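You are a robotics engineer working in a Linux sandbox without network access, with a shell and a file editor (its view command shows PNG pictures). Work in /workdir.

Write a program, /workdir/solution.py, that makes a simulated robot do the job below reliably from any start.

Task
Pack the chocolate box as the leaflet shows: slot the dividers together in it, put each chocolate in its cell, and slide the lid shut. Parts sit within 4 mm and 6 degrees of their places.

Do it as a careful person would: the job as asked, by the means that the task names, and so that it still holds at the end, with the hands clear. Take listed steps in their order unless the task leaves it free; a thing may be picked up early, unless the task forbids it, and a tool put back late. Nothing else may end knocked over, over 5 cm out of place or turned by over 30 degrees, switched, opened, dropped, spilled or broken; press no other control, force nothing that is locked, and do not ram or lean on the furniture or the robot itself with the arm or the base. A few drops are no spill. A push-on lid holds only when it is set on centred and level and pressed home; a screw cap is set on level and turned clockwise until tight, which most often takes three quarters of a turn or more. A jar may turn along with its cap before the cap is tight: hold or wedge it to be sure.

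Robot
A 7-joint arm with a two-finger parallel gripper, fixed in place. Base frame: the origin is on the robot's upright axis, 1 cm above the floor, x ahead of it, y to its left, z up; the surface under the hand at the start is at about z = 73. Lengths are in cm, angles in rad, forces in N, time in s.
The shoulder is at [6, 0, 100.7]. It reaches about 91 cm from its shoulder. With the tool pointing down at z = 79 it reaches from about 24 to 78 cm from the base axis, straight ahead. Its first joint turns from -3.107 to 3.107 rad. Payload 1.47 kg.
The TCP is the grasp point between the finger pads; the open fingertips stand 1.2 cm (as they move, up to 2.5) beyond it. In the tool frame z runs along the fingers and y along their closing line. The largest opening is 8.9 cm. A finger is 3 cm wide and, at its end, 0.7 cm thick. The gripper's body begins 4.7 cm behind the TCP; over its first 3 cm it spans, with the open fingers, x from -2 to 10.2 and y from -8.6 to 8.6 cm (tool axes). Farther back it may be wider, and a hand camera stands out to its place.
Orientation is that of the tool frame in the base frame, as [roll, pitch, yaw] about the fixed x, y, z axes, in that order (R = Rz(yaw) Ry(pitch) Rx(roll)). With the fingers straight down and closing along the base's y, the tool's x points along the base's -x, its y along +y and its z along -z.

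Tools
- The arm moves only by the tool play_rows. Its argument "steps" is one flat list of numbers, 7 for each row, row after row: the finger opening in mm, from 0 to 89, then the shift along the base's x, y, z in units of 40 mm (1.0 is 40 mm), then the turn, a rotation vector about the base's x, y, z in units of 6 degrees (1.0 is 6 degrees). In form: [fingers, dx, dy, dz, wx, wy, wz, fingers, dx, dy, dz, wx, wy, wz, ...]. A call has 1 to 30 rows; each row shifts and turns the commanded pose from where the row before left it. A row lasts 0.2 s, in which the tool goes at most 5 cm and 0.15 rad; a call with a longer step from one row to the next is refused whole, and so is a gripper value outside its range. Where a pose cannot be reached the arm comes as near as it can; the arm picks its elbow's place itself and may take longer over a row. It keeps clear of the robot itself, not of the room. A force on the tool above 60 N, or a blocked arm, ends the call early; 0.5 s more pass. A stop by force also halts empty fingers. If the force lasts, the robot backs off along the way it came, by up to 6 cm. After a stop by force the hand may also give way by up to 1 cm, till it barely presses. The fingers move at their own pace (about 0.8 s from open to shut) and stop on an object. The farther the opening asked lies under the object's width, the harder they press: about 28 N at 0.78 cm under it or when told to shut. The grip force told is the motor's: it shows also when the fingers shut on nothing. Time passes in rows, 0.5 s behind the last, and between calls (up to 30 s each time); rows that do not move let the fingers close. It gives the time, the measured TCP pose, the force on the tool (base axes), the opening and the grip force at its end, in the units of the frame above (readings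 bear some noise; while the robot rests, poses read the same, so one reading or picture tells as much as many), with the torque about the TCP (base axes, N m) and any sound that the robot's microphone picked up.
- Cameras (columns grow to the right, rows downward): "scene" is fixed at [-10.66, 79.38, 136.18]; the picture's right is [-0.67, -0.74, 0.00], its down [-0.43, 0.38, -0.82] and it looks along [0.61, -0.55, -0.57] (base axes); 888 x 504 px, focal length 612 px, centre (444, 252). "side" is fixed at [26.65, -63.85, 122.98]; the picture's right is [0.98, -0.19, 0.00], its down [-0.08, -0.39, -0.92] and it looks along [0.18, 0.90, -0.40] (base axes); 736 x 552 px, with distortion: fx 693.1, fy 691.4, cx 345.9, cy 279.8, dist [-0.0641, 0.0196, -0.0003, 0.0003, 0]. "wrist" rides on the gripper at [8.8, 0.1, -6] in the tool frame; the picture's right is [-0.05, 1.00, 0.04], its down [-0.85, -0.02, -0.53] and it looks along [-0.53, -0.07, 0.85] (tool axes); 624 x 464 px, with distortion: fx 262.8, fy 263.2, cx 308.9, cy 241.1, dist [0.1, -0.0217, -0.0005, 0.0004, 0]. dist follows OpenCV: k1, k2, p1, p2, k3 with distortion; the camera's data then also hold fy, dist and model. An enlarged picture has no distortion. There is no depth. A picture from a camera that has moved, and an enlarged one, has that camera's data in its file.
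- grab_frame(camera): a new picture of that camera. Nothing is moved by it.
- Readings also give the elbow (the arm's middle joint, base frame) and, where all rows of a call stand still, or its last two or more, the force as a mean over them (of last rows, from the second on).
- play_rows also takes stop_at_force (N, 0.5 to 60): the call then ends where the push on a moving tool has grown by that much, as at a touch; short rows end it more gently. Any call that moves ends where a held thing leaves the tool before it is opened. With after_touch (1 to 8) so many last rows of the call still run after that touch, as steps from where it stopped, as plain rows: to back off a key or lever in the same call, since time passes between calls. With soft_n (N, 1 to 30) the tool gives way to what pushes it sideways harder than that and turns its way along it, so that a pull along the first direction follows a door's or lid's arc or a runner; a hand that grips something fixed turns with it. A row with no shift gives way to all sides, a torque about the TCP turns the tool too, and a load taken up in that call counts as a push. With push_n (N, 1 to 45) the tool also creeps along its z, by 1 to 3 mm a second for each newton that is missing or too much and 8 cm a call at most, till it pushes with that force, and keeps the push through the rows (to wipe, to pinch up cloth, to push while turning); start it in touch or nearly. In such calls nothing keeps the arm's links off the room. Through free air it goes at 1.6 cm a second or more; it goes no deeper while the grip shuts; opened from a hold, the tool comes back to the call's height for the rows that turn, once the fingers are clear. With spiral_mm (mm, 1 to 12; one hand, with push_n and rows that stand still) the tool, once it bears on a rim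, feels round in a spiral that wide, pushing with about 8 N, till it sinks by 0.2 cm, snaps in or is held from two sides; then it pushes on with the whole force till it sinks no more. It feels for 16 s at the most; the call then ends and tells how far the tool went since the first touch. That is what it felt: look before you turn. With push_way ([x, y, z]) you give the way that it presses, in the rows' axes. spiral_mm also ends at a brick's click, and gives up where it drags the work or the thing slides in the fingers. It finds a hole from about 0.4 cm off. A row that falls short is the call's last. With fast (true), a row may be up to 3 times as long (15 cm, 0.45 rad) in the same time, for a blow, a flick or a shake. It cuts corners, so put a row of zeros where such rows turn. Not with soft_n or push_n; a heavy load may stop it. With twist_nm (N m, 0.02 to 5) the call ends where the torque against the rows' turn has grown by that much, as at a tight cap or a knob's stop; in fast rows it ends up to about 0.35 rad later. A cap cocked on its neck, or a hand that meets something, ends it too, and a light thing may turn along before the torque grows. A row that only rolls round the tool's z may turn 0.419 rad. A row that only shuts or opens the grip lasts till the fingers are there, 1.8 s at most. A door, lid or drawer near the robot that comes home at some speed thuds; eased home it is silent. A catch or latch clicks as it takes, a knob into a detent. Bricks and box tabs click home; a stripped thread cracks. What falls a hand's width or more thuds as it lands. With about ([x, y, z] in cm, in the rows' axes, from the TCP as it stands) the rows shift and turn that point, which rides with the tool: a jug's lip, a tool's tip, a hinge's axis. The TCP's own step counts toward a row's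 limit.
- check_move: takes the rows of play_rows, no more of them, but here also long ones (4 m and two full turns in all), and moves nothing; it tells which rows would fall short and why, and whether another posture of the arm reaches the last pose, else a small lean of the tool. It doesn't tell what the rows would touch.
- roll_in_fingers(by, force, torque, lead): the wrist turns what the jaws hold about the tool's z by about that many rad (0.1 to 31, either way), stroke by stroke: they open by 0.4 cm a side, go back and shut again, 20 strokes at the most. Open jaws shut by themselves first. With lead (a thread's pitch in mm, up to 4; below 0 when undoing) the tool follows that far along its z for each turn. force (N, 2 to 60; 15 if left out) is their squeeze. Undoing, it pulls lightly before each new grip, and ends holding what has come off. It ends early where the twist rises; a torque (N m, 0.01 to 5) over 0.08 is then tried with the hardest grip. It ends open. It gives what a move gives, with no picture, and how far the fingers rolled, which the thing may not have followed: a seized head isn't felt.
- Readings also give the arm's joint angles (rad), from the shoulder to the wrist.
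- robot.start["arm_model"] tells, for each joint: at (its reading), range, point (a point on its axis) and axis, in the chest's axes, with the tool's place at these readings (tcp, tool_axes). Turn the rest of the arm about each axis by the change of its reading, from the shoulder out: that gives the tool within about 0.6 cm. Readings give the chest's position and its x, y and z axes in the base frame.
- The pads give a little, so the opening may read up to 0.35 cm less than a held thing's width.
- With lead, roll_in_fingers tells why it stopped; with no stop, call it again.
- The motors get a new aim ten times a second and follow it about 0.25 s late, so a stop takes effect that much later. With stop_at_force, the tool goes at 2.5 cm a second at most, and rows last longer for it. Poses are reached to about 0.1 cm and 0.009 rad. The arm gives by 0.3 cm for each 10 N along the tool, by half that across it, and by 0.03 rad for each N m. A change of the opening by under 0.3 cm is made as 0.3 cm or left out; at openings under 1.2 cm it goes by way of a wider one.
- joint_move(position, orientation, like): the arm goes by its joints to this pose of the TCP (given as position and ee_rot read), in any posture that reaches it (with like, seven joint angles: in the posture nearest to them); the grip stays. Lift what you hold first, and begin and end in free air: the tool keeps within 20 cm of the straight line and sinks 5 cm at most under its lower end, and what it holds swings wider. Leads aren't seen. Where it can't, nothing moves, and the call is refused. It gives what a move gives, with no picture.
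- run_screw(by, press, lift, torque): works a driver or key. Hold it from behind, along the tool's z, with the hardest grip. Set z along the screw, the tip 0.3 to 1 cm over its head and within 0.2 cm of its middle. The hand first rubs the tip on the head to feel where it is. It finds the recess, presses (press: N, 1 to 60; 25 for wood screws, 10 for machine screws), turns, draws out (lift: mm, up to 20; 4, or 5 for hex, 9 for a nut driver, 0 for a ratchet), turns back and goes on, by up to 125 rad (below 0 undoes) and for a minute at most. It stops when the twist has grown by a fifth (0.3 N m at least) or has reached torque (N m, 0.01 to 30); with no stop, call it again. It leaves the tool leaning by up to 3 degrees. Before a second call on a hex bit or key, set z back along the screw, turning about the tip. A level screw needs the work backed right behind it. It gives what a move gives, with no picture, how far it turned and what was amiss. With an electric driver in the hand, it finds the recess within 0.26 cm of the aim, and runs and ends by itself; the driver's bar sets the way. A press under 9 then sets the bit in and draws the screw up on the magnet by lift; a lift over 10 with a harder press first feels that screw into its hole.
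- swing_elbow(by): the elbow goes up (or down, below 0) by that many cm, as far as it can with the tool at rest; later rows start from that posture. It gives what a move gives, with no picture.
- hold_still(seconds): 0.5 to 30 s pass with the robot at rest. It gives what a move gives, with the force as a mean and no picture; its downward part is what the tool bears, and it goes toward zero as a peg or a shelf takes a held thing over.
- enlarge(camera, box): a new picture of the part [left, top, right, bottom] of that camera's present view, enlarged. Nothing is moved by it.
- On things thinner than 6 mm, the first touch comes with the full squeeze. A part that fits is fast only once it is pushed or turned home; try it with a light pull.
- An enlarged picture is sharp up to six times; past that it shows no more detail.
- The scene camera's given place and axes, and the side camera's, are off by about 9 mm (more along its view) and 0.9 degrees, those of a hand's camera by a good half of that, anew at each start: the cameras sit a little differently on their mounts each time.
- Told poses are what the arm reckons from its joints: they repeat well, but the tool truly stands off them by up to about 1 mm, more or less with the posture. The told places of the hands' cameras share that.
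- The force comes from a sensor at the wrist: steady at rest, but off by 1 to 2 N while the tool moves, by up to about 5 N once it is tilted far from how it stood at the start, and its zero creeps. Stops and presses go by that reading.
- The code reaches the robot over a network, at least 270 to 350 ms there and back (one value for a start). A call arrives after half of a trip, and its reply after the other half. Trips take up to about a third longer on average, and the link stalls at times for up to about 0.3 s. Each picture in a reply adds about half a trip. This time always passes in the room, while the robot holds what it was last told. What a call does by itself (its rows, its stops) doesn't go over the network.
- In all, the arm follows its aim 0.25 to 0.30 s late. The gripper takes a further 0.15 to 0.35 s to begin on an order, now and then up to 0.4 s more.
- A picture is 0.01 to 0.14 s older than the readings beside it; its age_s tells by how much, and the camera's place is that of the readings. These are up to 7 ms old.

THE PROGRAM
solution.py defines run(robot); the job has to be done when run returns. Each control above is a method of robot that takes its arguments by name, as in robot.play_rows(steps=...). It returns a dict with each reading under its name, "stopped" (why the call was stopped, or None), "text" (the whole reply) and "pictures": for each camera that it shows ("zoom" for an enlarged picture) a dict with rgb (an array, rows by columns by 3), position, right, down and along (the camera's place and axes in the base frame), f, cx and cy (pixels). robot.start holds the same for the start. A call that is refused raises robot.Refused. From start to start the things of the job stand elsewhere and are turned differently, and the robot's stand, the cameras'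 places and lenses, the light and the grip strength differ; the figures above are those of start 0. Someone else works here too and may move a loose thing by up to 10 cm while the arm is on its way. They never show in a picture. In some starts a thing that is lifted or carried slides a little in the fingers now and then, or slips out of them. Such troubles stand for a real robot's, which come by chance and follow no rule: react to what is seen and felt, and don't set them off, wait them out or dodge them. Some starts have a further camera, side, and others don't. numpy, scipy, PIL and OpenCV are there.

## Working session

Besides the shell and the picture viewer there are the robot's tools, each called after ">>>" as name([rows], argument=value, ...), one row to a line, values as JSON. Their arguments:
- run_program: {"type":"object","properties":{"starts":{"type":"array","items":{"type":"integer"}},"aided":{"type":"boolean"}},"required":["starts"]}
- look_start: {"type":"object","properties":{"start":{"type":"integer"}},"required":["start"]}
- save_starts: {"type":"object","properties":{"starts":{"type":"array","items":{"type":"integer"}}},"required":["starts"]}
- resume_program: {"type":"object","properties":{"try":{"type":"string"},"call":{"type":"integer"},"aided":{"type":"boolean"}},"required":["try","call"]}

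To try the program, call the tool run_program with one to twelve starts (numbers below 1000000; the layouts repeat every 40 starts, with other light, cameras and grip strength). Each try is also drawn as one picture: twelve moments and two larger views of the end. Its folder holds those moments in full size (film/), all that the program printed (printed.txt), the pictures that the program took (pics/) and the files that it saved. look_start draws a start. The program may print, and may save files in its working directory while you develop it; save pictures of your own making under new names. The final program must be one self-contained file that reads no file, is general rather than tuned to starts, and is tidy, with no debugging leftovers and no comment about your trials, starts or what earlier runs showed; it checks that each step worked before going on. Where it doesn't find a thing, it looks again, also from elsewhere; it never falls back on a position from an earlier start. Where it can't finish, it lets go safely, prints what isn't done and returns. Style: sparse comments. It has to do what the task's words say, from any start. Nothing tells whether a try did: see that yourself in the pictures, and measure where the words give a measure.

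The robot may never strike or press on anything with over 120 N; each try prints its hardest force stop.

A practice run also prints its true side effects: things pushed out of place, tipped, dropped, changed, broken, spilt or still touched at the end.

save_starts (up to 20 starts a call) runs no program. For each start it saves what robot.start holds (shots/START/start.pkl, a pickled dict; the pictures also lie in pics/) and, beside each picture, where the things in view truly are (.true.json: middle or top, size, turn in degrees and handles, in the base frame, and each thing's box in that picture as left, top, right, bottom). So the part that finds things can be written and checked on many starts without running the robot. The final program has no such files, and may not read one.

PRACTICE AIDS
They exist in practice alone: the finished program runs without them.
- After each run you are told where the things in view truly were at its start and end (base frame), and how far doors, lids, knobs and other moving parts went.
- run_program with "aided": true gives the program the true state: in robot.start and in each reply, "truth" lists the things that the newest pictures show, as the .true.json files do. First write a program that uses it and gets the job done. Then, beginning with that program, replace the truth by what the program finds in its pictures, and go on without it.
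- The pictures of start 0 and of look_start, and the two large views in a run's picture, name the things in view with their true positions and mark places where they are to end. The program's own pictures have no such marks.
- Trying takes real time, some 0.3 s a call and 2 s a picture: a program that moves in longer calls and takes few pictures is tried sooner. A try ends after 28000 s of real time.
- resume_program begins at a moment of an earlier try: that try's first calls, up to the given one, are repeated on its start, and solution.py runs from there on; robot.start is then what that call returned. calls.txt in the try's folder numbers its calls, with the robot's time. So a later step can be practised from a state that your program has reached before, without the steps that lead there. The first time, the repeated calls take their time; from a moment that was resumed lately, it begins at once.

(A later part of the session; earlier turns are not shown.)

```bash
cd /workdir && cat src/c_view.py src/c_w.py src/d_kit.py
```

```text
# ---------------------------------------------------------------- pictures

class View:
    """A picture together with the place of the camera that took it."""

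    def __init__(self, picture, correction=Pose()):
        self.rgb = picture["rgb"]
        u, _, vt = np.linalg.svd(np.c_[picture["right"], picture["down"], picture["along"]])
        self.pose = Pose(picture["position"], u @ vt) @ correction
        self.focal = vec(picture["f"], picture.get("fy", picture["f"]))
        self.centre = vec(picture["cx"], picture["cy"])
        self.dist = np.array(picture.get("dist", np.zeros(5)), float)
        self.size = vec(*self.rgb.shape[1::-1])
        self.colour = cv2.GaussianBlur(self.rgb.astype(np.float32), (0, 0), 0.7)
        self.wood = self.colour @ np.float32([2, -1, -0.4])
        self.ink = -self.colour.min(2)
        self.hidden = np.zeros(self.rgb.shape[:2], np.uint8)

    def hide(self, corners):
        """Leaves out what lies behind the convex body with these corners."""
        pixels = np.clip(self.project(corners), -9999, 9999).astype(np.int32)
        cv2.fillConvexPoly(self.hidden, cv2.convexHull(pixels), 1)

    def placed(self, pose):
        other = copy.copy(self)
        other.pose = pose
        return other

    def project(self, points):
        q = (points - self.pose.p) @ self.pose.R
        x, y = np.moveaxis(q[..., :2] / np.maximum(q[..., 2:], 0.1), -1, 0)
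        k1, k2, p1, p2, k3 = self.dist
        r = np.minimum(x * x + y * y, 2.5)
        gain = 1 + r * (k1 + r * (k2 + r * k3)) + 2 * np.clip(p1 * y + p2 * x, -0.1, 0.1)
        return np.stack([x * gain + p2 * r, y * gain + p1 * r], -1) * self.focal + self.centre

    def rays(self, pixels):
        shown = ((np.asarray(pixels, float) - self.centre) / self.focal).reshape(-1, 1, 2)
        true = cv2.undistortPoints(shown, np.eye(3), self.dist).reshape(-1, 2)
        return np.c_[true, np.ones(len(true))] @ self.pose.R.T

    def on_level(self, pixels, height):
        rays = self.rays(pixels)
        return self.pose.p + rays * (height - self.pose.p[2]) / np.minimum(rays[:, 2:], -1e-3)

    def density(self, points):
        """Pixels to the centimetre at these points."""
        return self.focal[0] / np.maximum((points - self.pose.p) @ self.pose.z, 1)

    def shows(self, points):
        pixels = self.project(points)
        return ((pixels > 1) & (pixels < self.size - 2)).all(-1)

    def read(self, layer, pixels):
        """The layer's values at these pixels; NaN where they are not in view."""
        grid = np.clip(pixels, -9, 9999).astype(np.float32).reshape(len(pixels), -1, 2)
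        values = cv2.remap(layer, grid, None, cv2.INTER_LINEAR, borderValue=(np.nan,) * 4)
        values[cv2.remap(self.hidden, grid, None, cv2.INTER_NEAREST) > 0] = np.nan
        return values.reshape(pixels.shape[:-1] + layer.shape[2:])

    def sample(self, layer, points):
        return self.read(layer, self.project(points))


class Marks:
    """The picture's edges that lie within `reach` cm of an outline's points."""

    def __init__(self, view, outline, reach):
        pixels = view.project(outline.points)
        along = (view.project(outline.points + 0.1 * outline.along) - pixels) * 10
        inward = view.project(outline.points + 0.01 * outline.inward) - pixels
        normal = unit(along[:, ::-1] * (-1, 1))
        self.normal = normal * np.where((inward * normal).sum(1) < 0, -1, 1)[:, None]
        self.density = view.density(outline.points)
        step = np.maximum(reach * self.density, 1.5) / 12
        across = np.arange(-12, 13) * step[:, None]
        half = np.clip(step, 0.8, None)[:, None]

        def profile(offsets):
            spots = (pixels[:, None, None] + offsets[..., None, None] * self.normal[:, None, None]
                     + np.linspace(-0.4, 0.4, 5)[:, None] * along[:, None, None])
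            return view.read(getattr(view, outline.layer), spots).mean(2)

        rise = profile(across + half) - profile(across - half)
        if rise.ndim == 3:
            rise = np.linalg.norm(rise, axis=2)
        self.seen = np.isfinite(rise).all(1)
        rise = np.nan_to_num(rise)
        before, here, after = rise[:, :-2], rise[:, 1:-1], rise[:, 2:]
        peaks = np.where((here >= before) & (here >= after), here, 0)
        best = np.arange(len(rise)), (peaks * (1 - 0.5 * np.linspace(-1, 1, 23) ** 2)).argmax(1)
        fine = 0.5 * (before - after)[best] / np.minimum((before + after - 2 * here)[best], -1e-6)
        self.pixels = pixels + ((best[1] - 11 + fine) * step)[:, None] * self.normal
        self.found = self.seen & (peaks[best] > 5)

    def errors(self, view, outline):
        return ((view.project(outline.points) - self.pixels) * self.normal).sum(1) / self.density


def adjust(scene, slack, reaches):
    """The numbers, each within about its slack, for which scene(numbers) best fits the edges.

    scene(numbers) lists pairs of a view and an outline."""
    slack = np.array(slack, float)
    x = np.zeros(len(slack))
    for reach in reaches:
        marks = [Marks(view, outline, reach) for view, outline in scene(x * slack)]
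        found = np.concatenate([m.found for m in marks])
        noise = np.hypot(reach / 6, 0.25 / np.concatenate([m.density for m in marks]))

        def errors(at):
            pairs = zip(marks, scene(at * slack))
            return np.concatenate([m.errors(*pair) for m, pair in pairs]) * found / noise

        start, base = x, errors(x)
        slopes = np.array([(errors(x + 1e-3 * e) - base) * 1e3 if free else 0 * base
                           for e, free in zip(np.eye(len(x)), slack)])
        for _ in range(8):
            left = base + (x - start) @ slopes
            weighted = slopes / (1 + left ** 2) / 4
            x = x - np.linalg.solve(weighted @ slopes.T + np.eye(len(x)), weighted @ left + x)
    return x * slack


def support(pairs, tolerance=0.085, reach=0.25):
    """The share of the outlines' points in view that lie on an edge."""
    hits = seen = total = 0
    for view, outline in pairs:
        marks = Marks(view, outline, reach)
        near = abs(marks.errors(view, outline)) < np.maximum(tolerance, 0.6 / marks.density)
        hits, seen = hits + (marks.found & near).sum(), seen + marks.seen.sum()
        total += len(near)
    return hits / max(seen, 0.3 * total)


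def fit(outline, scale, pose, views, slack, reaches=(0.6, 0.4, 0.25, 0.15, 0.1)):
    """The pose near the given one at which the outline fits the views, and its support."""
    def scene(x):
        placed = outline.at(pose.nudged(x), scale)
        return [(view, placed) for view in views]

    best = adjust(scene, slack, reaches)
    return pose.nudged(best), support(scene(best))


class Plan:
    """A level square grid, for looking at pictures as if from straight above."""

    def __init__(self, centre, radius, cell):
        self.cell, self.corner = cell, flat(centre) - (radius, radius, 0)
        steps = np.arange(int(2 * radius / cell) + 1) * cell
        self.ground = self.corner + steps[None, :, None] * X + steps[:, None, None] * Y

    def picture(self, view, layer, height):
        return view.sample(layer, self.ground + height * Z)

    def index(self, points):
        """Rows and columns of these points, kept inside the grid."""
        at = np.rint((points - self.corner)[..., 1::-1] / self.cell).astype(int)
        return tuple(np.moveaxis(np.clip(at, 0, len(self.ground) - 1), -1, 0))

    def slopes(self, views, height, soft):
        """The mean direction in which the views turn more wood-coloured."""
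        total = count = 0
        for view in views:
            wood = cv2.GaussianBlur(self.picture(view, view.wood, height), (0, 0), 0.7)
            slope = np.dstack(np.gradient(wood)[::-1])
            size = np.linalg.norm(slope, axis=2, keepdims=True)
            total, count = total + np.nan_to_num(slope / (size + soft)), count + np.isfinite(size)
        return np.float32(total / np.maximum(count, 1))

    def match(self, slopes, outline):
        half = int(abs(outline.points[:, :2]).max() / self.cell) + 3
        stencil = np.zeros((2 * half + 1, 2 * half + 1, 2), np.float32)
        at = outline.points[:, :2] / self.cell + half
        for corner in itertools.product((0, 1), (0, 1)):
            cell = np.floor(at).astype(int) + corner
            share = (1 - abs(at - cell)).prod(1, keepdims=True) / len(at)
            np.add.at(stencil, (cell[:, 1], cell[:, 0]), share * outline.inward[:, :2])
        return sum(cv2.filter2D(slopes[..., i], -1, stencil[..., i], borderType=cv2.BORDER_CONSTANT)
                   for i in (0, 1))

    def peaks(self, score, count, apart):
        top = score == ndimage.maximum_filter(score, int(2 * apart / self.cell) + 1)
        return sorted(zip(*np.nonzero(top & (score > 0))), key=lambda at: -score[at])[:count]

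    def search(self, views, outline, scale, heights, yaws, count, apart=2.0, soft=8):
        """The likeliest level poses of an outline whose origin lies at one of these heights."""
        score = np.zeros(self.ground.shape[:2], np.float32)
        choice = np.zeros(score.shape + (2,))
        for height in heights:
            slopes = self.slopes(views, height + scale * np.median(outline.points[:, 2]), soft)
            for yaw in yaws:
                match = self.match(slopes, outline.at(level((0, 0, 0), yaw), scale))
                choice[match > score] = height, yaw
                score = np.maximum(score, match)
        return [level(self.ground[at] + choice[at][0] * Z, choice[at][1])
                for at in self.peaks(score, count, apart)]


class Eyes:
    """The cameras, with the corrections to their told places."""

    def __init__(self, arm):
        self.arm, self.robot = arm, arm.robot
        self.first = dict(self.robot.start["pictures"])
        self.correction = {name: Pose() for name in self.first}
        self.fixed = [name for name in self.first if name != "wrist"]
        self.mount = arm.pose.inv() @ View(self.first["wrist"]).pose

    def camera(self, name):
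        view = View(self.first[name], self.correction[name])
        return view.placed(self.arm.pose @ self.mount @ self.correction[name]) if name == "wrist" else view

    def picture(self, points, name):
        if points is not None:
            camera = self.camera(name)
            pixels = np.clip(camera.project(np.array(points)), 0, camera.size)
            share = max((np.ptp(pixels, axis=0) / camera.size).max(), 1 / 6)
            if share < 0.85:
                span = share * camera.size
                corner = np.clip((pixels.min(0) + pixels.max(0) - span) / 2, 0, camera.size - span)
                box = [int(v) for v in (*corner, *corner + span)]
                return self.robot.enlarge(camera=name, box=box)["pictures"]["zoom"]
        return self.robot.grab_frame(camera=name)["pictures"][name]

    def look(self, points=None, name="wrist"):
        """A new view, enlarged on the points where that gains detail."""
        view = View(self.picture(points, name), self.correction[name])
        half, tip = self.arm.opening / 2, fingertip(self.arm.opening)
        finger = np.vstack([lattice((-1.6, 1.6), (half - 0.12, half + thick), (tip - back,))
                            for thick, back in ((0.9, -0.1), (1.5, 0.7), (4.0, 6.0))])
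        for side in (1, -1):
            view.hide(self.arm.pose(finger * (1, side, 1)))
        return view

    def stance(self, target, distance, slant=0 * Z, yaw=None, off=18 * DEG):
        """A tool pose from which the wrist camera sees the target along about -(Z + slant)."""
        arm = self.arm
        outward = toward(arm.bearing(target))
        yaw = heading(outward) if yaw is None else yaw
        options = []
        for back, twist in itertools.product((0, 0.15, 0.3, 0.5, 0.8, 1.2, -0.3), range(-8, 9)):
            way = unit(Z + slant - back * outward)
            R = turn(turn_between(Z, way)) @ pointing_down(yaw + 0.35 * twist) @ turn(Y * off)
            pose = Pose(target + distance * way - R @ self.mount.p, R)
            pose = pose.moved(way * max(0.0, arm.table + 11 - pose.p[2]) / way[2])
            options.append((arm.effort(pose) + 4 * abs(back) + 0.3 * abs(twist), pose))
        return cheapest(options, "no place to look from")

    def look_from(self, points, distance, slant=0 * Z, yaw=None, off=18 * DEG):
        self.arm.rise(CARRY)
        self.arm.travel(self.stance(np.mean(points, 0), distance, slant, yaw, off))
        return self.look(points)

    def look_twice(self, spot, radius, distance=27, across=None):
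        """Two views of a spot from either side, which together show heights."""
        across = toward(self.arm.bearing(spot) + math.pi / 2) if across is None else across
        nearer = math.copysign(0.3, across @ (self.arm.pose.p - spot))
        return [self.look_from(ring(spot, radius), distance, slant * across) for slant in (nearer, -nearer)]


def cheapest(options, complaint):
    cost, choice = min(options, key=lambda option: option[0], default=(math.inf, None))
    if math.isinf(cost):
        raise Trouble(complaint)
    return choice


# ---------------------------------------------------------------- the kit
# Sizes are those of a kit at scale 1. The box's x points to its open end, the lid's to its handle.

BOX_HALF, BOX_WALL, BOX_FLOOR, BOX_TOP, GROOVE = vec(9.8, 5.35, 0), 0.75, 0.5, 4.7, 3.7
CELLS = [vec(x, y, BOX_FLOOR) for y in (2.375, -2.375) for x in (6.9, 2.3, -2.3, -6.9)]
SLOTS = 4.6, 0.0, -4.6
LONG, SHORT, DIVIDER_THICK, DIVIDER_HIGH = 17.85, 8.9, 0.3, 2.8
LID_HALF, LID_THICK = vec(9.375, 4.89, 0), 0.4
HANDLE, HANDLE_HALF = vec(8.68, 0, 1.6), vec(0.6, 2.5, 0)

BOX_RIM = Outline.of(mirrored([
    (vec(-9.8, 5.35, 4.7), vec(9.8, 5.35, 4.7), -Y), (vec(-9.05, 4.6, 4.7), vec(8.8, 4.6, 4.7), Y),
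    (vec(-9.8, 0, 4.7), vec(-9.8, 5.35, 4.7), X), (vec(-9.05, 0, 4.7), vec(-9.05, 4.6, 4.7), -X),
    (vec(9.8, 0, 3.7), vec(9.8, 3.9, 3.7), -X), (vec(9.05, 0.6, 3.7), vec(9.05, 3.9, 3.7), X),
    (vec(9.8, 4.7, 4.7), vec(9.8, 5.25, 4.7), -X)], Y))
LID_FRAME = Outline.of(mirrored([
    (vec(-8.7, 4.89, 0), vec(9.3, 4.89, 0), -Y), (vec(-8.5, 3.99, 0), vec(7.8, 3.99, 0), Y),
    (vec(9.375, 3.3, 0), vec(9.375, 4.89, 0), -X), (vec(7.975, 3.2, 0), vec(7.975, 3.9, 0), X),
    (vec(-9.375, 0, -0.08), vec(-9.375, 4.5, -0.08), X), (vec(-8.625, 0, 0), vec(-8.625, 3.9, 0), -X)], Y))
```

```bash
cd /workdir && cat src/j_job.py src/k_steps.py
```

```text
# ---------------------------------------------------------------- the bench

def around(pose, half, margin, height=0.0):
    return pose(lattice((-half[0] - margin, half[0] + margin), (-half[1] - margin, half[1] + margin), (height,)))


class Bench:
    """What is known of the work place, and the handling that all steps share."""

    def __init__(self, robot):
        self.arm = Arm(robot)
        self.eyes = Eyes(self.arm)
        scene = self.eyes.camera("scene")
        self.middle = self.arm.bearing(scene.on_level([scene.centre], self.arm.table)[0])
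        self.overview, self.box, self.scale, self.kinds, self.source = [], None, 0.96, None, None

    def survey(self, shift=0.0, radius=62):
        """Looks down on the table from three high places."""
        arm, views = self.arm, []
        arm.jaws(WIDE)
        bearings = self.middle + (shift + vec(-30, 0, 30)) * DEG
        for bearing in bearings[::1 if arm.bearing(arm.pose.p) < bearings[1] else -1]:
            spot = flat(arm.shoulder) + radius * toward(bearing) + arm.table * Z
            views.append(self.eyes.look_from(ring(spot, 60), 50, off=22 * DEG))
        self.overview = views
        return views

    def surveys(self):
        """The overview at hand, then fresh ones from other places."""
        if self.overview:
            yield self.overview
        for shift, radius in ((0, 62), (15, 48), (-35, 60), (35, 60)):
            yield self.survey(shift, radius)

    def read_leaflet(self):
        arm, eyes = self.arm, self.eyes

        def charts(view):
            readings = (read_chart(view, *guess) for guess in chart_guesses(view, arm.table, arm.shoulder))
            return filter(None, readings)

        fixed = [eyes.camera(name) for name in eyes.fixed]
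        for view in itertools.chain(fixed, itertools.chain.from_iterable(self.surveys())):
            for pose, size, _ in charts(view):
                arm.leaflet = pose, size * SHEET_SPAN
                close = eyes.look_from(ring(pose.p, 20), 46, -0.45 * toward(arm.bearing(pose.p)), off=8 * DEG)
                for pose, size, self.kinds in charts(close):
                    arm.leaflet = pose, size * SHEET_SPAN
                    return
        raise Trouble("the leaflet's chart cannot be read")

    def measure_box(self):
        """Finds the box, and by it the kit's scale, the table's height and the wrist camera's place."""
        arm, eyes = self.arm, self.eyes
        for overview in self.surveys():
            fits = [box_in([view], arm.table, view.on_level([view.centre], arm.table)[0], 36, self.scale, 2.0)
                    for view in overview]
            box, score = max(fits, key=lambda found: found[1])
            if score < 0.45:
                continue
            box = level(flat(box.p) + arm.table * Z, box.yaw)
            corners, bearing = around(box, BOX_HALF, 2, 3), arm.bearing(box.p)
            views = [eyes.look_from(corners, distance, turn(Z * bearing) @ slant, bearing + yaw)
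                     for distance, slant, yaw in ((36, 0 * Z, -1.2), (17, -0.45 * Y, -0.5), (16, 0.4 * X, 0),
                                                  (30, 0.45 * Y, 0.5), (20, 0 * Z, 1.3))]
            correction, box, scale, score = max((calibrate(views + overview, pose, self.scale)
                                                 for pose in (box, box.reversed())), key=lambda found: found[3])
            note('calibration', score, scale * 19.6, box.p, box.yaw / DEG, correction.p)
            if score > 0.6:
                self.box, self.scale, arm.table, eyes.correction["wrist"] = box, scale, box.p[2], correction
                self.overview = [view.placed(view.pose @ correction) for view in overview]
                return
        raise Trouble("the box cannot be found")

    def track_box(self, view):
        """Updates the box's place from a view; False if it is not where it was."""
        box, score = fit(BOX_RIM, self.scale, self.box, [view], (0.5, 0.5, 0.1, 0, 0, 0.04))
        note('box', score, box.p - self.box.p, level=2)
        if score > 0.62:
            self.box = box
        return score > 0.62

    def look_at_box(self, slant=0 * Z, distance=20):
        """A close view of the box, which is searched for if it has been moved."""
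        for attempt in range(3):
            corners = around(self.box, BOX_HALF, 1, 3)
            view = self.eyes.look_from(corners, distance, self.box.R @ slant)
            if self.track_box(view):
                return view
            wide = self.eyes.look_from(ring(self.box.p, 24), 36 + 6 * attempt)
            box, score = box_in([wide], self.arm.table, self.box.p, 14 + 6 * attempt, self.scale)
            note('box searched', score, box.p - self.box.p)
            if score > 0.5:
                self.box = box if box.x @ self.box.x > 0 else box.reversed()
        raise Trouble("the box has gone out of sight")

    def box_points(self):
        return BOX_RIM.at(self.box, self.scale).points

    def hover(self, pose, opening):
        """Brings the empty hand over a grip."""
        arm = self.arm
        arm.rise(CARRY)
        arm.asked = opening
        arm.travel(self.above(pose, HOVER))

    def above(self, pose, height):
        return pose.moved((self.arm.table + height - pose.p[2]) * Z)

    def take(self, pose, width, closed=0.0, slack=0.35):
        """Goes down from over the grip, shuts the fingers and checks what is between them."""
        arm, opening = self.arm, self.arm.asked
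        arm.settle(self.above(pose, arm.pose.p[2] - arm.table), 0.07, 4)
        if arm.feel(pose, 4.5) and arm.pose.p[2] > pose.p[2] + 0.3:
            raise Trouble("the fingers met something on the way down")
        arm.jaws(closed)
        self.source = arm.pose, opening
        note('took', arm.opening, width, arm.reply['finger_force'], arm.pose.p - pose.p, level=2)
        if abs(arm.opening - width) > slack or arm.reply["finger_force"] < 1.2:
            raise Trouble("the fingers did not get hold of the part")

    def let_go(self, opening):
        self.arm.jaws(opening)
        self.source = None

    def put_back(self):
        """Returns what the fingers hold to where it came from and lifts the hand."""
        arm = self.arm
        if self.source:
            pose, opening = self.source
            try:
                if arm.pose.gap(pose)[0] > 0.5:
                    arm.rise(CARRY, 1.0)
                    arm.travel(self.above(pose, CARRY), 2.5)
                    arm.settle(self.above(pose, HOVER))
                    arm.feel(pose)
            except Trouble as trouble:
                print(f"While putting a part back: {trouble}.")
            self.let_go(opening)
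        arm.rise(CARRY)


# ---------------------------------------------------------------- the steps

class Step:
    """A piece of the job: `act` works at it and `done` looks whether it is finished."""

    name, tries = "", 4

    def __init__(self, bench):
        self.bench, self.arm, self.eyes, self.scale = bench, bench.arm, bench.eyes, bench.scale

    def run(self):
        for _ in range(self.tries):
            try:
                self.act()
            except Trouble as trouble:
                print(f"{self.name}: {trouble}.")
                note('at', self.arm.pose.p, self.arm.reply['time'], self.arm.reply['stopped'])
                if isinstance(trouble, Slipped) and self.bench.source:
                    self.bench.let_go(self.bench.source[1])
                self.bench.put_back()
            if self.done():
                return
        raise Trouble("it did not work after several attempts")


def bare_table(view, plan, box, scale):
    """Each grid point's distance from anything but the table top and the box."""
    colour = np.log(cv2.GaussianBlur(plan.picture(view, view.colour, box.p[2]), (0, 0), 0.8) + 8)
    tint = np.dstack([colour[..., 0] - colour[..., 1], colour[..., 2] - colour[..., 1], colour[..., 1]])
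    beyond = (abs(box.inv()(plan.ground)) - scale * BOX_HALF)[..., :2].max(2)
    usual = np.nanmedian(tint[(beyond > 2) & (beyond < 7)], 0)
    bare = (abs(tint - usual + (0, 0, 0.15)) < (0.06, 0.06, 0.4)).all(2)
    bare = ndimage.median_filter(bare, 3) | (beyond < 1.8)
    return ndimage.distance_transform_edt(np.pad(bare, 1))[1:-1, 1:-1] * plan.cell


class PlaceBox(Step):
    """Turns the box, only if need be, so that the lid can be slid in."""

    name, tries = "Making room for the lid", 3

    def awkward(self, box):
        def at(x, yaws):
            return min(self.arm.effort(box @ Pose(vec(x, 0, 8), pointing_down(yaw))) for yaw in yaws)

        across = math.pi / 2, -math.pi / 2
        lid = min(at(10, [yaw]) + at(30, [yaw]) for yaw in across)
        return lid if math.isinf(lid) else lid + at(-7, across) + at(0, (0, math.pi))

    def done(self):
        return self.awkward(self.bench.box) < 4

    def act(self):
        bench, arm = self.bench, self.arm
        if self.done():
            return
        arm.asked = WIDE
        goal, grip, lift = self.choose(self.eyes.look_from(ring(bench.box.p, 40), 42))
        bench.look_at_box()
        note('moving box', goal.p - bench.box.p, wrap(goal.yaw - bench.box.yaw) / DEG, lift)
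        bench.hover(bench.box @ grip, 1.9)
        if not bench.track_box(self.eyes.look()):
            raise Trouble("the box is no longer where it was")
        bench.take(bench.box @ grip, BOX_WALL * self.scale)
        try:
            arm.line(arm.pose.moved(lift * Z), 1.0)
            arm.line((goal @ grip).moved(lift * Z), 1.2)
            arm.feel(goal @ grip, 6, 0.3)
        finally:
            held = arm.pose @ grip.inv()
            bench.box = level(flat(held.p) + arm.table * Z, held.yaw)
            bench.let_go(1.9)
            bench.look_at_box()

    def choose(self, view):
        """The nearest easy place for the box, the grip on its wall and how high to lift it."""
        box, scale = self.bench.box, self.scale
        plan = Plan(box.p, 30, 0.3)
        free = bare_table(view, plan, box, scale)
        foot = scale * BOX_HALF * lattice(np.linspace(-1, 1, 15), np.linspace(-1, 1, 9))
        walls = [pair for side in (1, -1) for pair in grips(scale * vec(0, side * 4.975, 3.55), BOX_WALL)]
        places = []
        for shift, degrees in itertools.product(lattice(range(-12, 13, 2), range(-12, 13, 2)), range(-140, 141, 10)):
            goal = level(box.p + shift, box.yaw + degrees * DEG)
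            room = free[plan.index(goal(foot))].min()
            if room > 0.8:
                cost = 0.1 * norm(shift) + (norm(shift) > 4.5) + abs(degrees) / 60 + max(0, 1.8 - room)
                places.append((cost, goal))
        options = []
        for cost, goal in sorted(places, key=lambda place: place[0]):
            if options and cost > min(option[0] for option in options):
                break
            cost += self.awkward(goal)
            if math.isfinite(cost):
                way = [box.blend(goal, share) for share in np.linspace(0, 1, 11)]
                clear = min(free[plan.index(pose(foot))].min() for pose in way) > 0.6
                options += [(cost + 2 * (not clear) + lean + self.arm.effort(*(pose @ grip for pose in way[::2])) / 3,
                             (goal, grip, 0.7 if clear else 4.8)) for lean, grip in walls if lean < 1.6]
        return cheapest(options, "there is no room to turn the box")


class Divider(Step):
    """Takes a divider off the block and pushes it down between the box's ribs."""

    def __init__(self, bench, stock, length, x):
        super().__init__(bench)
        self.stock, self.length = stock, length
        self.name = "The long divider" if length == LONG else f"Short divider {SLOTS.index(x) + 1}"
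        self.seat = level(self.scale * vec(x, 0, BOX_FLOOR + DIVIDER_HIGH), 0 if length == LONG else math.pi / 2)
        self.in_slot = None

    def done(self):
        view = self.bench.look_at_box(self.slant())
        seat, fits = self.bench.box @ self.seat, []
        for height, pitch in itertools.product(np.arange(0, 2.9, 0.4), (0, -1.4, 1.4)):
            guess = seat.nudged(vec(0, 0, height, 0, pitch / self.length, 0))
            pose, score = fit(divider_top(self.length, ends=False), self.scale, guess, [view],
                              (0, 0, 0.3, 0, 0.08, 0), (0.25, 0.2, 0.15, 0.1))
            fits.append((score * min(1.0, 1.5 * shine([view], pose, 0.8 * self.length)), pose))
        score, pose = max(fits, key=lambda pair: pair[0])
        self.in_slot = pose if score > 0.5 else None
        note(self.name, score, pose.p[2] - seat.p[2], pose.tilt, level=2)
        return score > 0.5 and pose.p[2] - seat.p[2] + abs(pose.x[2]) * self.length / 2 < 0.28

    def slant(self):
        """Looking across the divider shows how high it stands."""
        outward = self.bench.box.R.T @ toward(self.arm.bearing(self.bench.box.p))
        return 0.55 * self.seat.y * (1 if self.seat.y @ outward > 0 else -1)

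    def act(self):
        if self.in_slot is None:
            self.insert(self.fetch())
        else:
            self.press()

    def seats(self, grip):
        seat = self.bench.box @ self.seat
        return [(self.arm.effort(pose @ grip, self.bench.above(pose @ grip, CARRY)), pose)
                for pose in (seat, seat.reversed())]

    def choose(self, standing):
        options = []
        for length, part in standing:
            if length != self.length:
                continue
            others = [divider_top(size).at(pose, self.scale).points for size, pose in standing if pose is not part]
            obstacles = np.vstack(others + [self.bench.box_points()])
            spots = (2.3, -2.3, 0, 6.7, -6.7) if length == LONG else (2.2, -2.2, 0)
            for x, depth in itertools.product(spots, (1.1, 0.6)):
                for lean, grip in grips(vec(x * self.scale, 0, -depth), DIVIDER_THICK):
                    cost = (lean + min(cost for cost, _ in self.seats(grip)) + (depth < 1) + 0.4 * abs(abs(x) - 2.2)
                            + 0.7 * (x * grip.x[0] > 0))
                    for skew in (0, 4, -4, 8, -8, 12, -12):
                        pose = skewed(part @ grip, skew)
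                        effort = self.arm.effort(pose, self.bench.above(pose, HOVER))
                        room = finger_room(pose, 1.3, obstacles)
                        if math.isfinite(effort) and room > 0.05:
                            options.append((cost + effort + abs(skew) / 2 + 8 * max(0, 0.35 - room), (part, grip, skew)))
                            break
        return cheapest(options, "no divider can be gripped")

    def fetch(self):
        bench = self.bench
        part, grip, skew = self.choose(self.stock.find(self.length))
        note('grip', grip.p, grip.tilt / DEG, skew, level=2)
        bench.hover(skewed(part @ grip, skew), 1.3)
        view = self.eyes.look(around(part, (self.length / 2, 0), 1))
        part, score = fit_divider([view], self.length, self.scale, part, 0, False)
        note('hover', score, level=2)
< truncated lines 312-338 >
...e.p[2] - goal.p[2] < 1.9:
                return bench.let_go(1.3)
            note('blocked', arm.pose.p - goal.p)
        raise Trouble("the divider does not go between the ribs")

    def in_hand(self, view, grip):
        """The grip as it is now, since the divider may have slid."""
        expected = self.arm.pose @ grip.inv()
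        part, score = fit(divider_top(self.length), self.scale, expected, [view],
                          (0.5, 0.1, 0.15, 0, 0.02, 0.01), (0.3, 0.2, 0.15, 0.1))
        note('in hand', score, expected.inv()(part.p), turn_of(expected.R.T @ part.R), level=2)
        if self.arm.opening < 0.12:
            raise Slipped("the divider is no longer in the fingers")
        return part.inv() @ self.arm.pose if score > 0.5 else grip

    def press(self):
        """Presses a divider that stands high in its slot with the shut fingertips."""
        bench, arm, top = self.bench, self.arm, self.in_slot
        x = math.copysign(min(abs(top.x[2]) * 30, 0.25 * self.length), top.x[2])
        seat = bench.box @ self.seat
        poses = [(lean, seat @ grip) for lean, grip in grips(x * X, 0, np.arange(4) * math.pi / 2)]
        pose = cheapest([(3 * lean + arm.effort(pose), pose) for lean, pose in poses], "the slot is out of reach")
        arm.asked = 0
        arm.travel(bench.above(pose, CARRY))
        arm.feel(pose.moved(-0.4 * Z), 15, 0.3)


class DividerStock:
    """The dividers that are not yet in the box."""

    def __init__(self, bench):
        self.bench, self.spot, self.across = bench, None, None

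    def spots(self):
        bench = self.bench
        if self.spot is not None:
            yield self.spot
        for views in bench.surveys():
            known = [(bench.box.p, 13)] + [(spot, 13) for spot in (lid_spot(bench, views), sweets_spot(bench, views))
                                           if spot is not None]
            yield from clutter(views, bench.box.p, bench.arm.table, known)[:2]

    def find(self, length):
        bench = self.bench
        bench.arm.asked = WIDE
        for spot in self.spots():
            if bench.arm.radius(spot) > 92:
                continue
            across = toward(bench.arm.bearing(spot) + 0.9) if self.across is None else self.across
            views = bench.eyes.look_twice(spot, 14, across=across)
            if self.across is None:
                views.append(bench.eyes.look_from(ring(spot, 14), 27, 0.3 * np.cross(across, Z)))
            found = dividers_in(views, spot, 16, bench.arm.table, bench.scale, [length, SHORT, SHORT, SHORT])
            found = [(size, pose) for size, pose in found if (abs(bench.box.inv()(pose.p)) > BOX_HALF)[:2].any()]
            note('dividers', len(found), level=2)
            if any(size == length for size, _ in found):
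                self.spot, self.across = np.mean([pose.p for _, pose in found], 0), found[0][1].y
                return found
        raise Trouble("no such divider is to be seen")


def sweets_spot(bench, views, kind=None):
    """The middle of the chocolates that the overview shows outside the box."""
    height = bench.arm.table + PLATTER * bench.scale
    found = [pair for view in views
             for pair in chocolates_in([view], view.on_level([view.centre * (1, 0.8)], height)[0], 34, bench.scale)]
    spots = np.array([pose.p for sort, pose in found if sort in ((kind,) if kind else ("red", "gold"))
                      and (abs(bench.box.inv()(pose.p)) > BOX_HALF + 1)[:2].any()]).reshape(-1, 3)
    if not len(spots):
        return None
    near = np.linalg.norm(spots[:, None] - spots, axis=2) < 18
    return spots[near[near.sum(1).argmax()]].mean(0)


def lid_spot(bench, views):
    height = bench.arm.table + 1.4
    lid, score = max((lid_in([view], view.on_level([view.centre * (1, 0.8)], height)[0], 34, bench.scale)
                      for view in views), key=lambda found: found[1])
    return lid.p if score > 0.65 else None


class Platter:
    """The chocolates that are not yet in the box."""

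    def __init__(self, bench):
        self.bench, self.spot = bench, None

    def spots(self, kind):
        if self.spot is not None:
            yield self.spot
        for views in self.bench.surveys():
            spot = sweets_spot(self.bench, views, None if self.spot is None else kind)
            if spot is not None:
                yield spot

    def find(self, kind):
        bench = self.bench
        bench.arm.asked = WIDE
        for spot in self.spots(kind):
            spot = flat(spot) + (bench.arm.table + PLATTER * bench.scale) * Z
            views = bench.eyes.look_twice(spot, 17, 29)
            found = [(sort, pose) for sort, pose in chocolates_in(views, spot, 18, bench.scale, 0.8)
                     if (abs(bench.box.inv()(pose.p)) > BOX_HALF + 1)[:2].any()]
            note('sweets', len(found), level=2)
            if any(sort == kind for sort, _ in found):
                self.spot = np.mean([pose.p for _, pose in found], 0)
                return found
        raise Trouble(f"no {kind} chocolate is to be seen")


class Chocolate(Step):
    """Takes a chocolate gently and lets it into its cell from just above the dividers."""

    def __init__(self, bench, platter, index):
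        super().__init__(bench)
        self.platter, self.kind, self.cell = platter, bench.kinds[index], self.scale * CELLS[index]
        self.name = f"Chocolate {index + 1} ({self.kind})"
        self.width = 2.8 * self.scale
        self.tip = (1.17 if self.kind == "dark" else 1.27) * self.scale * Z
        self.in_cell = None

    def done(self):
        view = self.bench.look_at_box(flat(self.cell) / 20)
        cell = self.bench.box(self.cell)
        pose, score = fit_chocolate([view], self.kind, self.scale, Pose(cell))
        there = score > 0.6 and kind_at([view], pose, self.scale) == self.kind
        self.in_cell = pose if there else None
        note(self.name, score, there, (pose.p - cell) @ self.bench.box.R, level=2 if there and norm(pose.p - cell) < 0.25 else 1)
        return there and norm(pose.p - cell) < 0.36

    def act(self):
        if self.in_cell is None:
            self.insert(self.fetch())

    def drops(self, grip):
        """Tool poses that hold the chocolate over its cell, with the fingers closing along the box."""
        rim = BOX_TOP if self.cell[0] < -5 else GROOVE if self.cell[0] > 5 else BOX_FLOOR + DIVIDER_HIGH
        foot = flat(self.cell) + (rim * self.scale + 0.12 + 1.2 * math.sin(grip.tilt)) * Z - self.tip
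        poses = [self.bench.box @ level(foot, yaw - heading(grip.y)) @ grip for yaw in (0, math.pi)]
        return [(self.arm.effort(pose, self.bench.above(pose, CARRY)), pose) for pose in poses]

    def choose(self, sweets):
        options = []
        for kind, part in sweets:
            if kind != self.kind:
                continue
            others = [ring(pose(self.scale * height * Z), self.scale * radius) for sort, pose in sweets
                      if pose is not part for radius, height in CUP + PROFILES[sort]]
            obstacles = np.vstack(others + [self.bench.box_points()])
            for lean, grip in grips(self.tip, self.width, np.arange(24) * 15 * DEG):
                pose = part @ grip
                room = finger_room(pose, self.width + 0.8, obstacles)
                if room > 0.05:
                    cost = 1.5 * lean + self.arm.effort(pose, self.bench.above(pose, HOVER)) + 4 * max(0, 0.7 - room)
                    options.append((cost + 0.1 * abs(self.arm.posture(pose)[2]), (part, grip)))
        return cheapest(options, "no such chocolate can be gripped")

    def fetch(self):
        bench = self.bench
        part, grip = self.choose(self.platter.find(self.kind))
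        bench.hover(part @ grip, self.width + 0.8)
        view = self.eyes.look(ring(part(Z), 4))
        seen, score = fit_chocolate([view], self.kind, self.scale, part)
        note('hover', score, seen.p - part.p, grip.tilt / DEG, level=2)
        if score < 0.55 or kind_at([view], seen, self.scale) != self.kind:
            raise Trouble("the chocolate is no longer where it was")
        bench.take(seen @ grip, self.width, self.width - 0.4)
        grip = seen.inv() @ self.arm.pose
        self.arm.rise(CARRY, 1.0)
        return grip.moved(-grip.y * (grip.p @ grip.y))

    def insert(self, grip):
        bench, arm = self.bench, self.arm
        for _ in range(3):
            arm.travel(bench.above(cheapest(self.drops(grip), "the cell is out of reach"), CARRY), 3.0)
            if bench.track_box(self.eyes.look()):
                goal = min((pose for _, pose in self.drops(grip)), key=lambda pose: pose.gap(arm.pose)[1])
                ready = bench.above(goal, max(BOX_TOP + 3.0, goal.p[2] - arm.table))
                arm.line(ready, 1.0)
                arm.settle(ready, 0.05, 3)
                arm.feel(goal, 4.5, 0.3)
                note('drop', arm.pose.p - goal.p, arm.reply['stopped'], arm.reply['finger_force'], level=2)
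                return bench.let_go(self.width + 1.2)
            bench.look_at_box()
        raise Trouble("the box does not stay in view")


class Lid(Step):
    """Takes the lid by its handle, feeds it into the grooves and pushes it shut."""

    name = "The lid"

    def __init__(self, bench):
        super().__init__(bench)
        self.shut = Pose(self.scale * vec(BOX_WALL - BOX_HALF[0] + LID_HALF[0], 0, GROOVE + LID_THICK))
        self.width = 2 * HANDLE_HALF[0] * self.scale
        self.spot, self.in_grooves = None, None

    def find(self):
        bench = self.bench
        self.arm.asked = WIDE
        for spot in itertools.chain([self.spot], (lid_spot(bench, views) for views in bench.surveys())):
            if spot is not None:
                views = self.eyes.look_twice(spot, 13)
                lid, score = lid_in(views, spot, 12, self.scale)
                note('lid', score, level=2)
                if score > 0.65:
                    self.spot = lid.p
                    return lid
        raise Trouble("the lid is not to be seen")

    def grips(self):
        return grips(self.scale * flat(HANDLE) + 0.3 * Z, self.width, (math.pi / 2, -math.pi / 2))

    def in_box(self, out, lift=0.0):
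        """The lid's pose when it lacks this much of being shut."""
        return self.bench.box @ self.shut.moved(out * X + lift * Z)

    def choose(self, lid):
        options = []
        for (lean, grip), skew in itertools.product(self.grips(), range(-15, 16, 3)):
            grip = grip.moved((1.15 * math.sin(grip.tilt) + abs(skew) / 45) * Z)
            pose = skewed(lid @ grip, skew)
            cost = lean + abs(skew) / 3 + self.arm.effort(pose, self.bench.above(pose, HOVER))
            cost += self.arm.effort(self.in_box(0) @ grip, self.in_box(20) @ grip)
            options.append((cost, (grip, skew)))
        return cheapest(options, "the lid's handle is out of reach")

    def act(self):
        if self.in_grooves is None:
            self.feed(self.fetch())
        else:
            self.push()

    def fetch(self):
        bench, arm = self.bench, self.arm
        lid = self.find()
        grip, skew = self.choose(lid)
        note('lid grip', grip.tilt / DEG, skew, lid.tilt / DEG)
        bench.hover(skewed(lid @ grip, skew), self.width + 1.3)
        lid, score = fit(LID_FRAME, self.scale, lid, [self.eyes.look()], (0.5, 0.5, 0.05, 0, 0, 0.04))
        note('hover', score, level=2)
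        if score < 0.55:
            raise Trouble("the lid is no longer where it was")
        bench.take(skewed(lid @ grip, skew), self.width, slack=0.4)
        grip = lid.inv() @ skewed(arm.pose, -skew)
        arm.rise(CARRY + 2, 1.0)
        return grip

    def in_hand(self, grip):
        expected = self.arm.pose @ grip.inv()
        lid, score = fit(LID_FRAME, self.scale, expected, [self.eyes.look()], (0.1, 0.4, 0.3, 0.08, 0.05, 0.02),
                         (1.0, 0.7, 0.5, 0.3, 0.2, 0.1))
        note('lid in hand', score, expected.inv()(lid.p), turn_of(expected.R.T @ lid.R))
        if score < 0.5:
            raise Trouble("the lid does not sit right in the fingers")
        return lid.inv() @ self.arm.pose

    def feed(self, grip):
        bench, arm = self.bench, self.arm
        mouth = (2 * BOX_HALF[0] - BOX_WALL) * self.scale
        arm.travel(bench.above(self.in_box(mouth + 0.8) @ grip, CARRY + 2), 2.5)
        grip = self.in_hand(grip)
        arm.line(self.in_box(mouth + 0.8, 0.15) @ grip, 1.0)
        grip = self.in_hand(grip)
        arm.settle(self.in_box(mouth + 0.5, 0.15) @ grip, 0.05, 18)
        for name in self.eyes.fixed:
            self.eyes.look(ring(bench.box(10 * X + 4 * Z), 14), name)
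        arm.feel(self.in_box(mouth - 1.5, 0.1) @ grip, 5, 0.25)
        note('fed', arm.reply['force'], arm.reply['stopped'])
        arm.feel(self.in_box(mouth - 8, 0.05) @ grip, 6, 0.5)
        note('fed', arm.reply['force'], arm.reply['stopped'])
        self.spot = (arm.pose @ grip.inv()).p
        bench.let_go(self.width + 1.3)

    def push(self):
        bench, arm = self.bench, self.arm
        out = self.in_grooves
        grip = cheapest([(3 * lean + arm.effort(self.in_box(0) @ grip, self.in_box(out) @ grip), grip.moved(0.3 * Z))
                         for lean, grip in self.grips()], "the lid's handle is out of reach")
        arm.asked = self.width + 1.6
        arm.travel(bench.above(self.in_box(out) @ grip, CARRY))
        if arm.feel(self.in_box(out) @ grip):
            raise Trouble("the fingers met something on the way down")
        arm.feel(self.in_box(-1.0) @ grip, 10, 0.5)
        note('pushed', arm.reply['force'], arm.reply['text'][-200:])
        arm.line(arm.pose.moved(0.5 * bench.box.x))

    def done(self):
        view = self.bench.look_at_box(distance=28)
        fits = [fit(LID_FRAME, self.scale, self.in_box(out), [view], (0.6, 0.05, 0, 0, 0, 0)) for out in np.arange(0, 18, 0.7)]
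        lid, score = max(((lid, score * has_handle([view], lid, self.scale)) for lid, score in fits), key=lambda found: found[1])
        out = self.in_box(0).inv()(lid.p)[0]
        self.in_grooves = out if score > 0.5 else None
        note('lid at', score, out)
        return score > 0.5 and out < 0.2


def run(robot):
    bench = Bench(robot)
    doing = "Looking over the table"
    try:
        bench.survey()
        bench.read_leaflet()
        bench.measure_box()
        stock, platter = DividerStock(bench), Platter(bench)
        steps = [PlaceBox(bench), Divider(bench, stock, LONG, 0.0)]
        steps += [Divider(bench, stock, SHORT, x) for x in SLOTS]
        steps += [Chocolate(bench, platter, index) for index in range(len(CELLS))]
        steps += [PlaceBox(bench), Lid(bench)]
        for step in steps:
            doing = step.name
            step.run()
        print("The box is packed and its lid is shut.")
    except (Trouble, robot.Refused) as trouble:
        print(f"Not done from this step on. {doing}: {trouble}.")
    bench.put_back()
```

```bash
cd /workdir && sed -n 160,200p src/k_steps.py
```

```text
        return cheapest(options, "no divider can be gripped")

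    def fetch(self):
        bench = self.bench
        part, grip, skew = self.choose(self.stock.find(self.length))
        note('grip', grip.p, grip.tilt / DEG, skew, level=2)
        bench.hover(skewed(part @ grip, skew), 1.3)
        view = self.eyes.look(around(part, (self.length / 2, 0), 1))
        part, score = fit_divider([view], self.length, self.scale, part, 0, False)
        note('hover', score, level=2)
        if score < 0.45:
            raise Trouble("the divider is no longer where it was")
        bench.take(skewed(part @ grip, skew), DIVIDER_THICK * self.scale, slack=0.17 + abs(skew) / 40)
        grip = part.inv() @ skewed(self.arm.pose, -skew)
        self.arm.rise(CARRY, 1.0)
        return grip

    def insert(self, grip):
        bench, arm, scale = self.bench, self.arm, self.scale
        seat = bench.box.inv() @ cheapest(self.seats(grip), "the slot is out of reach")
        clear = (BOX_TOP - BOX_FLOOR) * scale + 0.5
        arm.travel(bench.above(bench.box @ seat @ grip, CARRY), 3.0)
        for aside, along in ((0, 0), (0, 0), (0.1, 0.1), (-0.1, -0.1), (0.15, -0.2), (-0.15, 0.2)):
            arm.line((bench.box @ seat @ grip).moved(clear * Z))
            view = self.eyes.look()
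            if not bench.track_box(view):
                bench.look_at_box()
                arm.travel(bench.above(bench.box @ seat @ grip, CARRY), 3.0)
                continue
            grip = self.in_hand(view, grip)
            goal = bench.box @ seat @ grip.moved(vec(along, aside, 0))
            arm.settle(goal.moved(clear * Z), 0.08)
            if not arm.feel(goal.moved((DIVIDER_HIGH * scale + 0.4) * Z)):
                arm.settle(goal.moved((DIVIDER_HIGH * scale + 0.4) * Z), 0.045, self.length / 2)
                arm.feel(goal.moved(-0.1 * Z), 6, 0.3)
            note('gap', arm.pose.p - goal.p, arm.reply['force'], level=2)
            if arm.pose.p[2] - goal.p[2] < 1.9:
                return bench.let_go(1.3)
            note('blocked', arm.pose.p - goal.p)
        raise Trouble("the divider does not go between the ribs")
```

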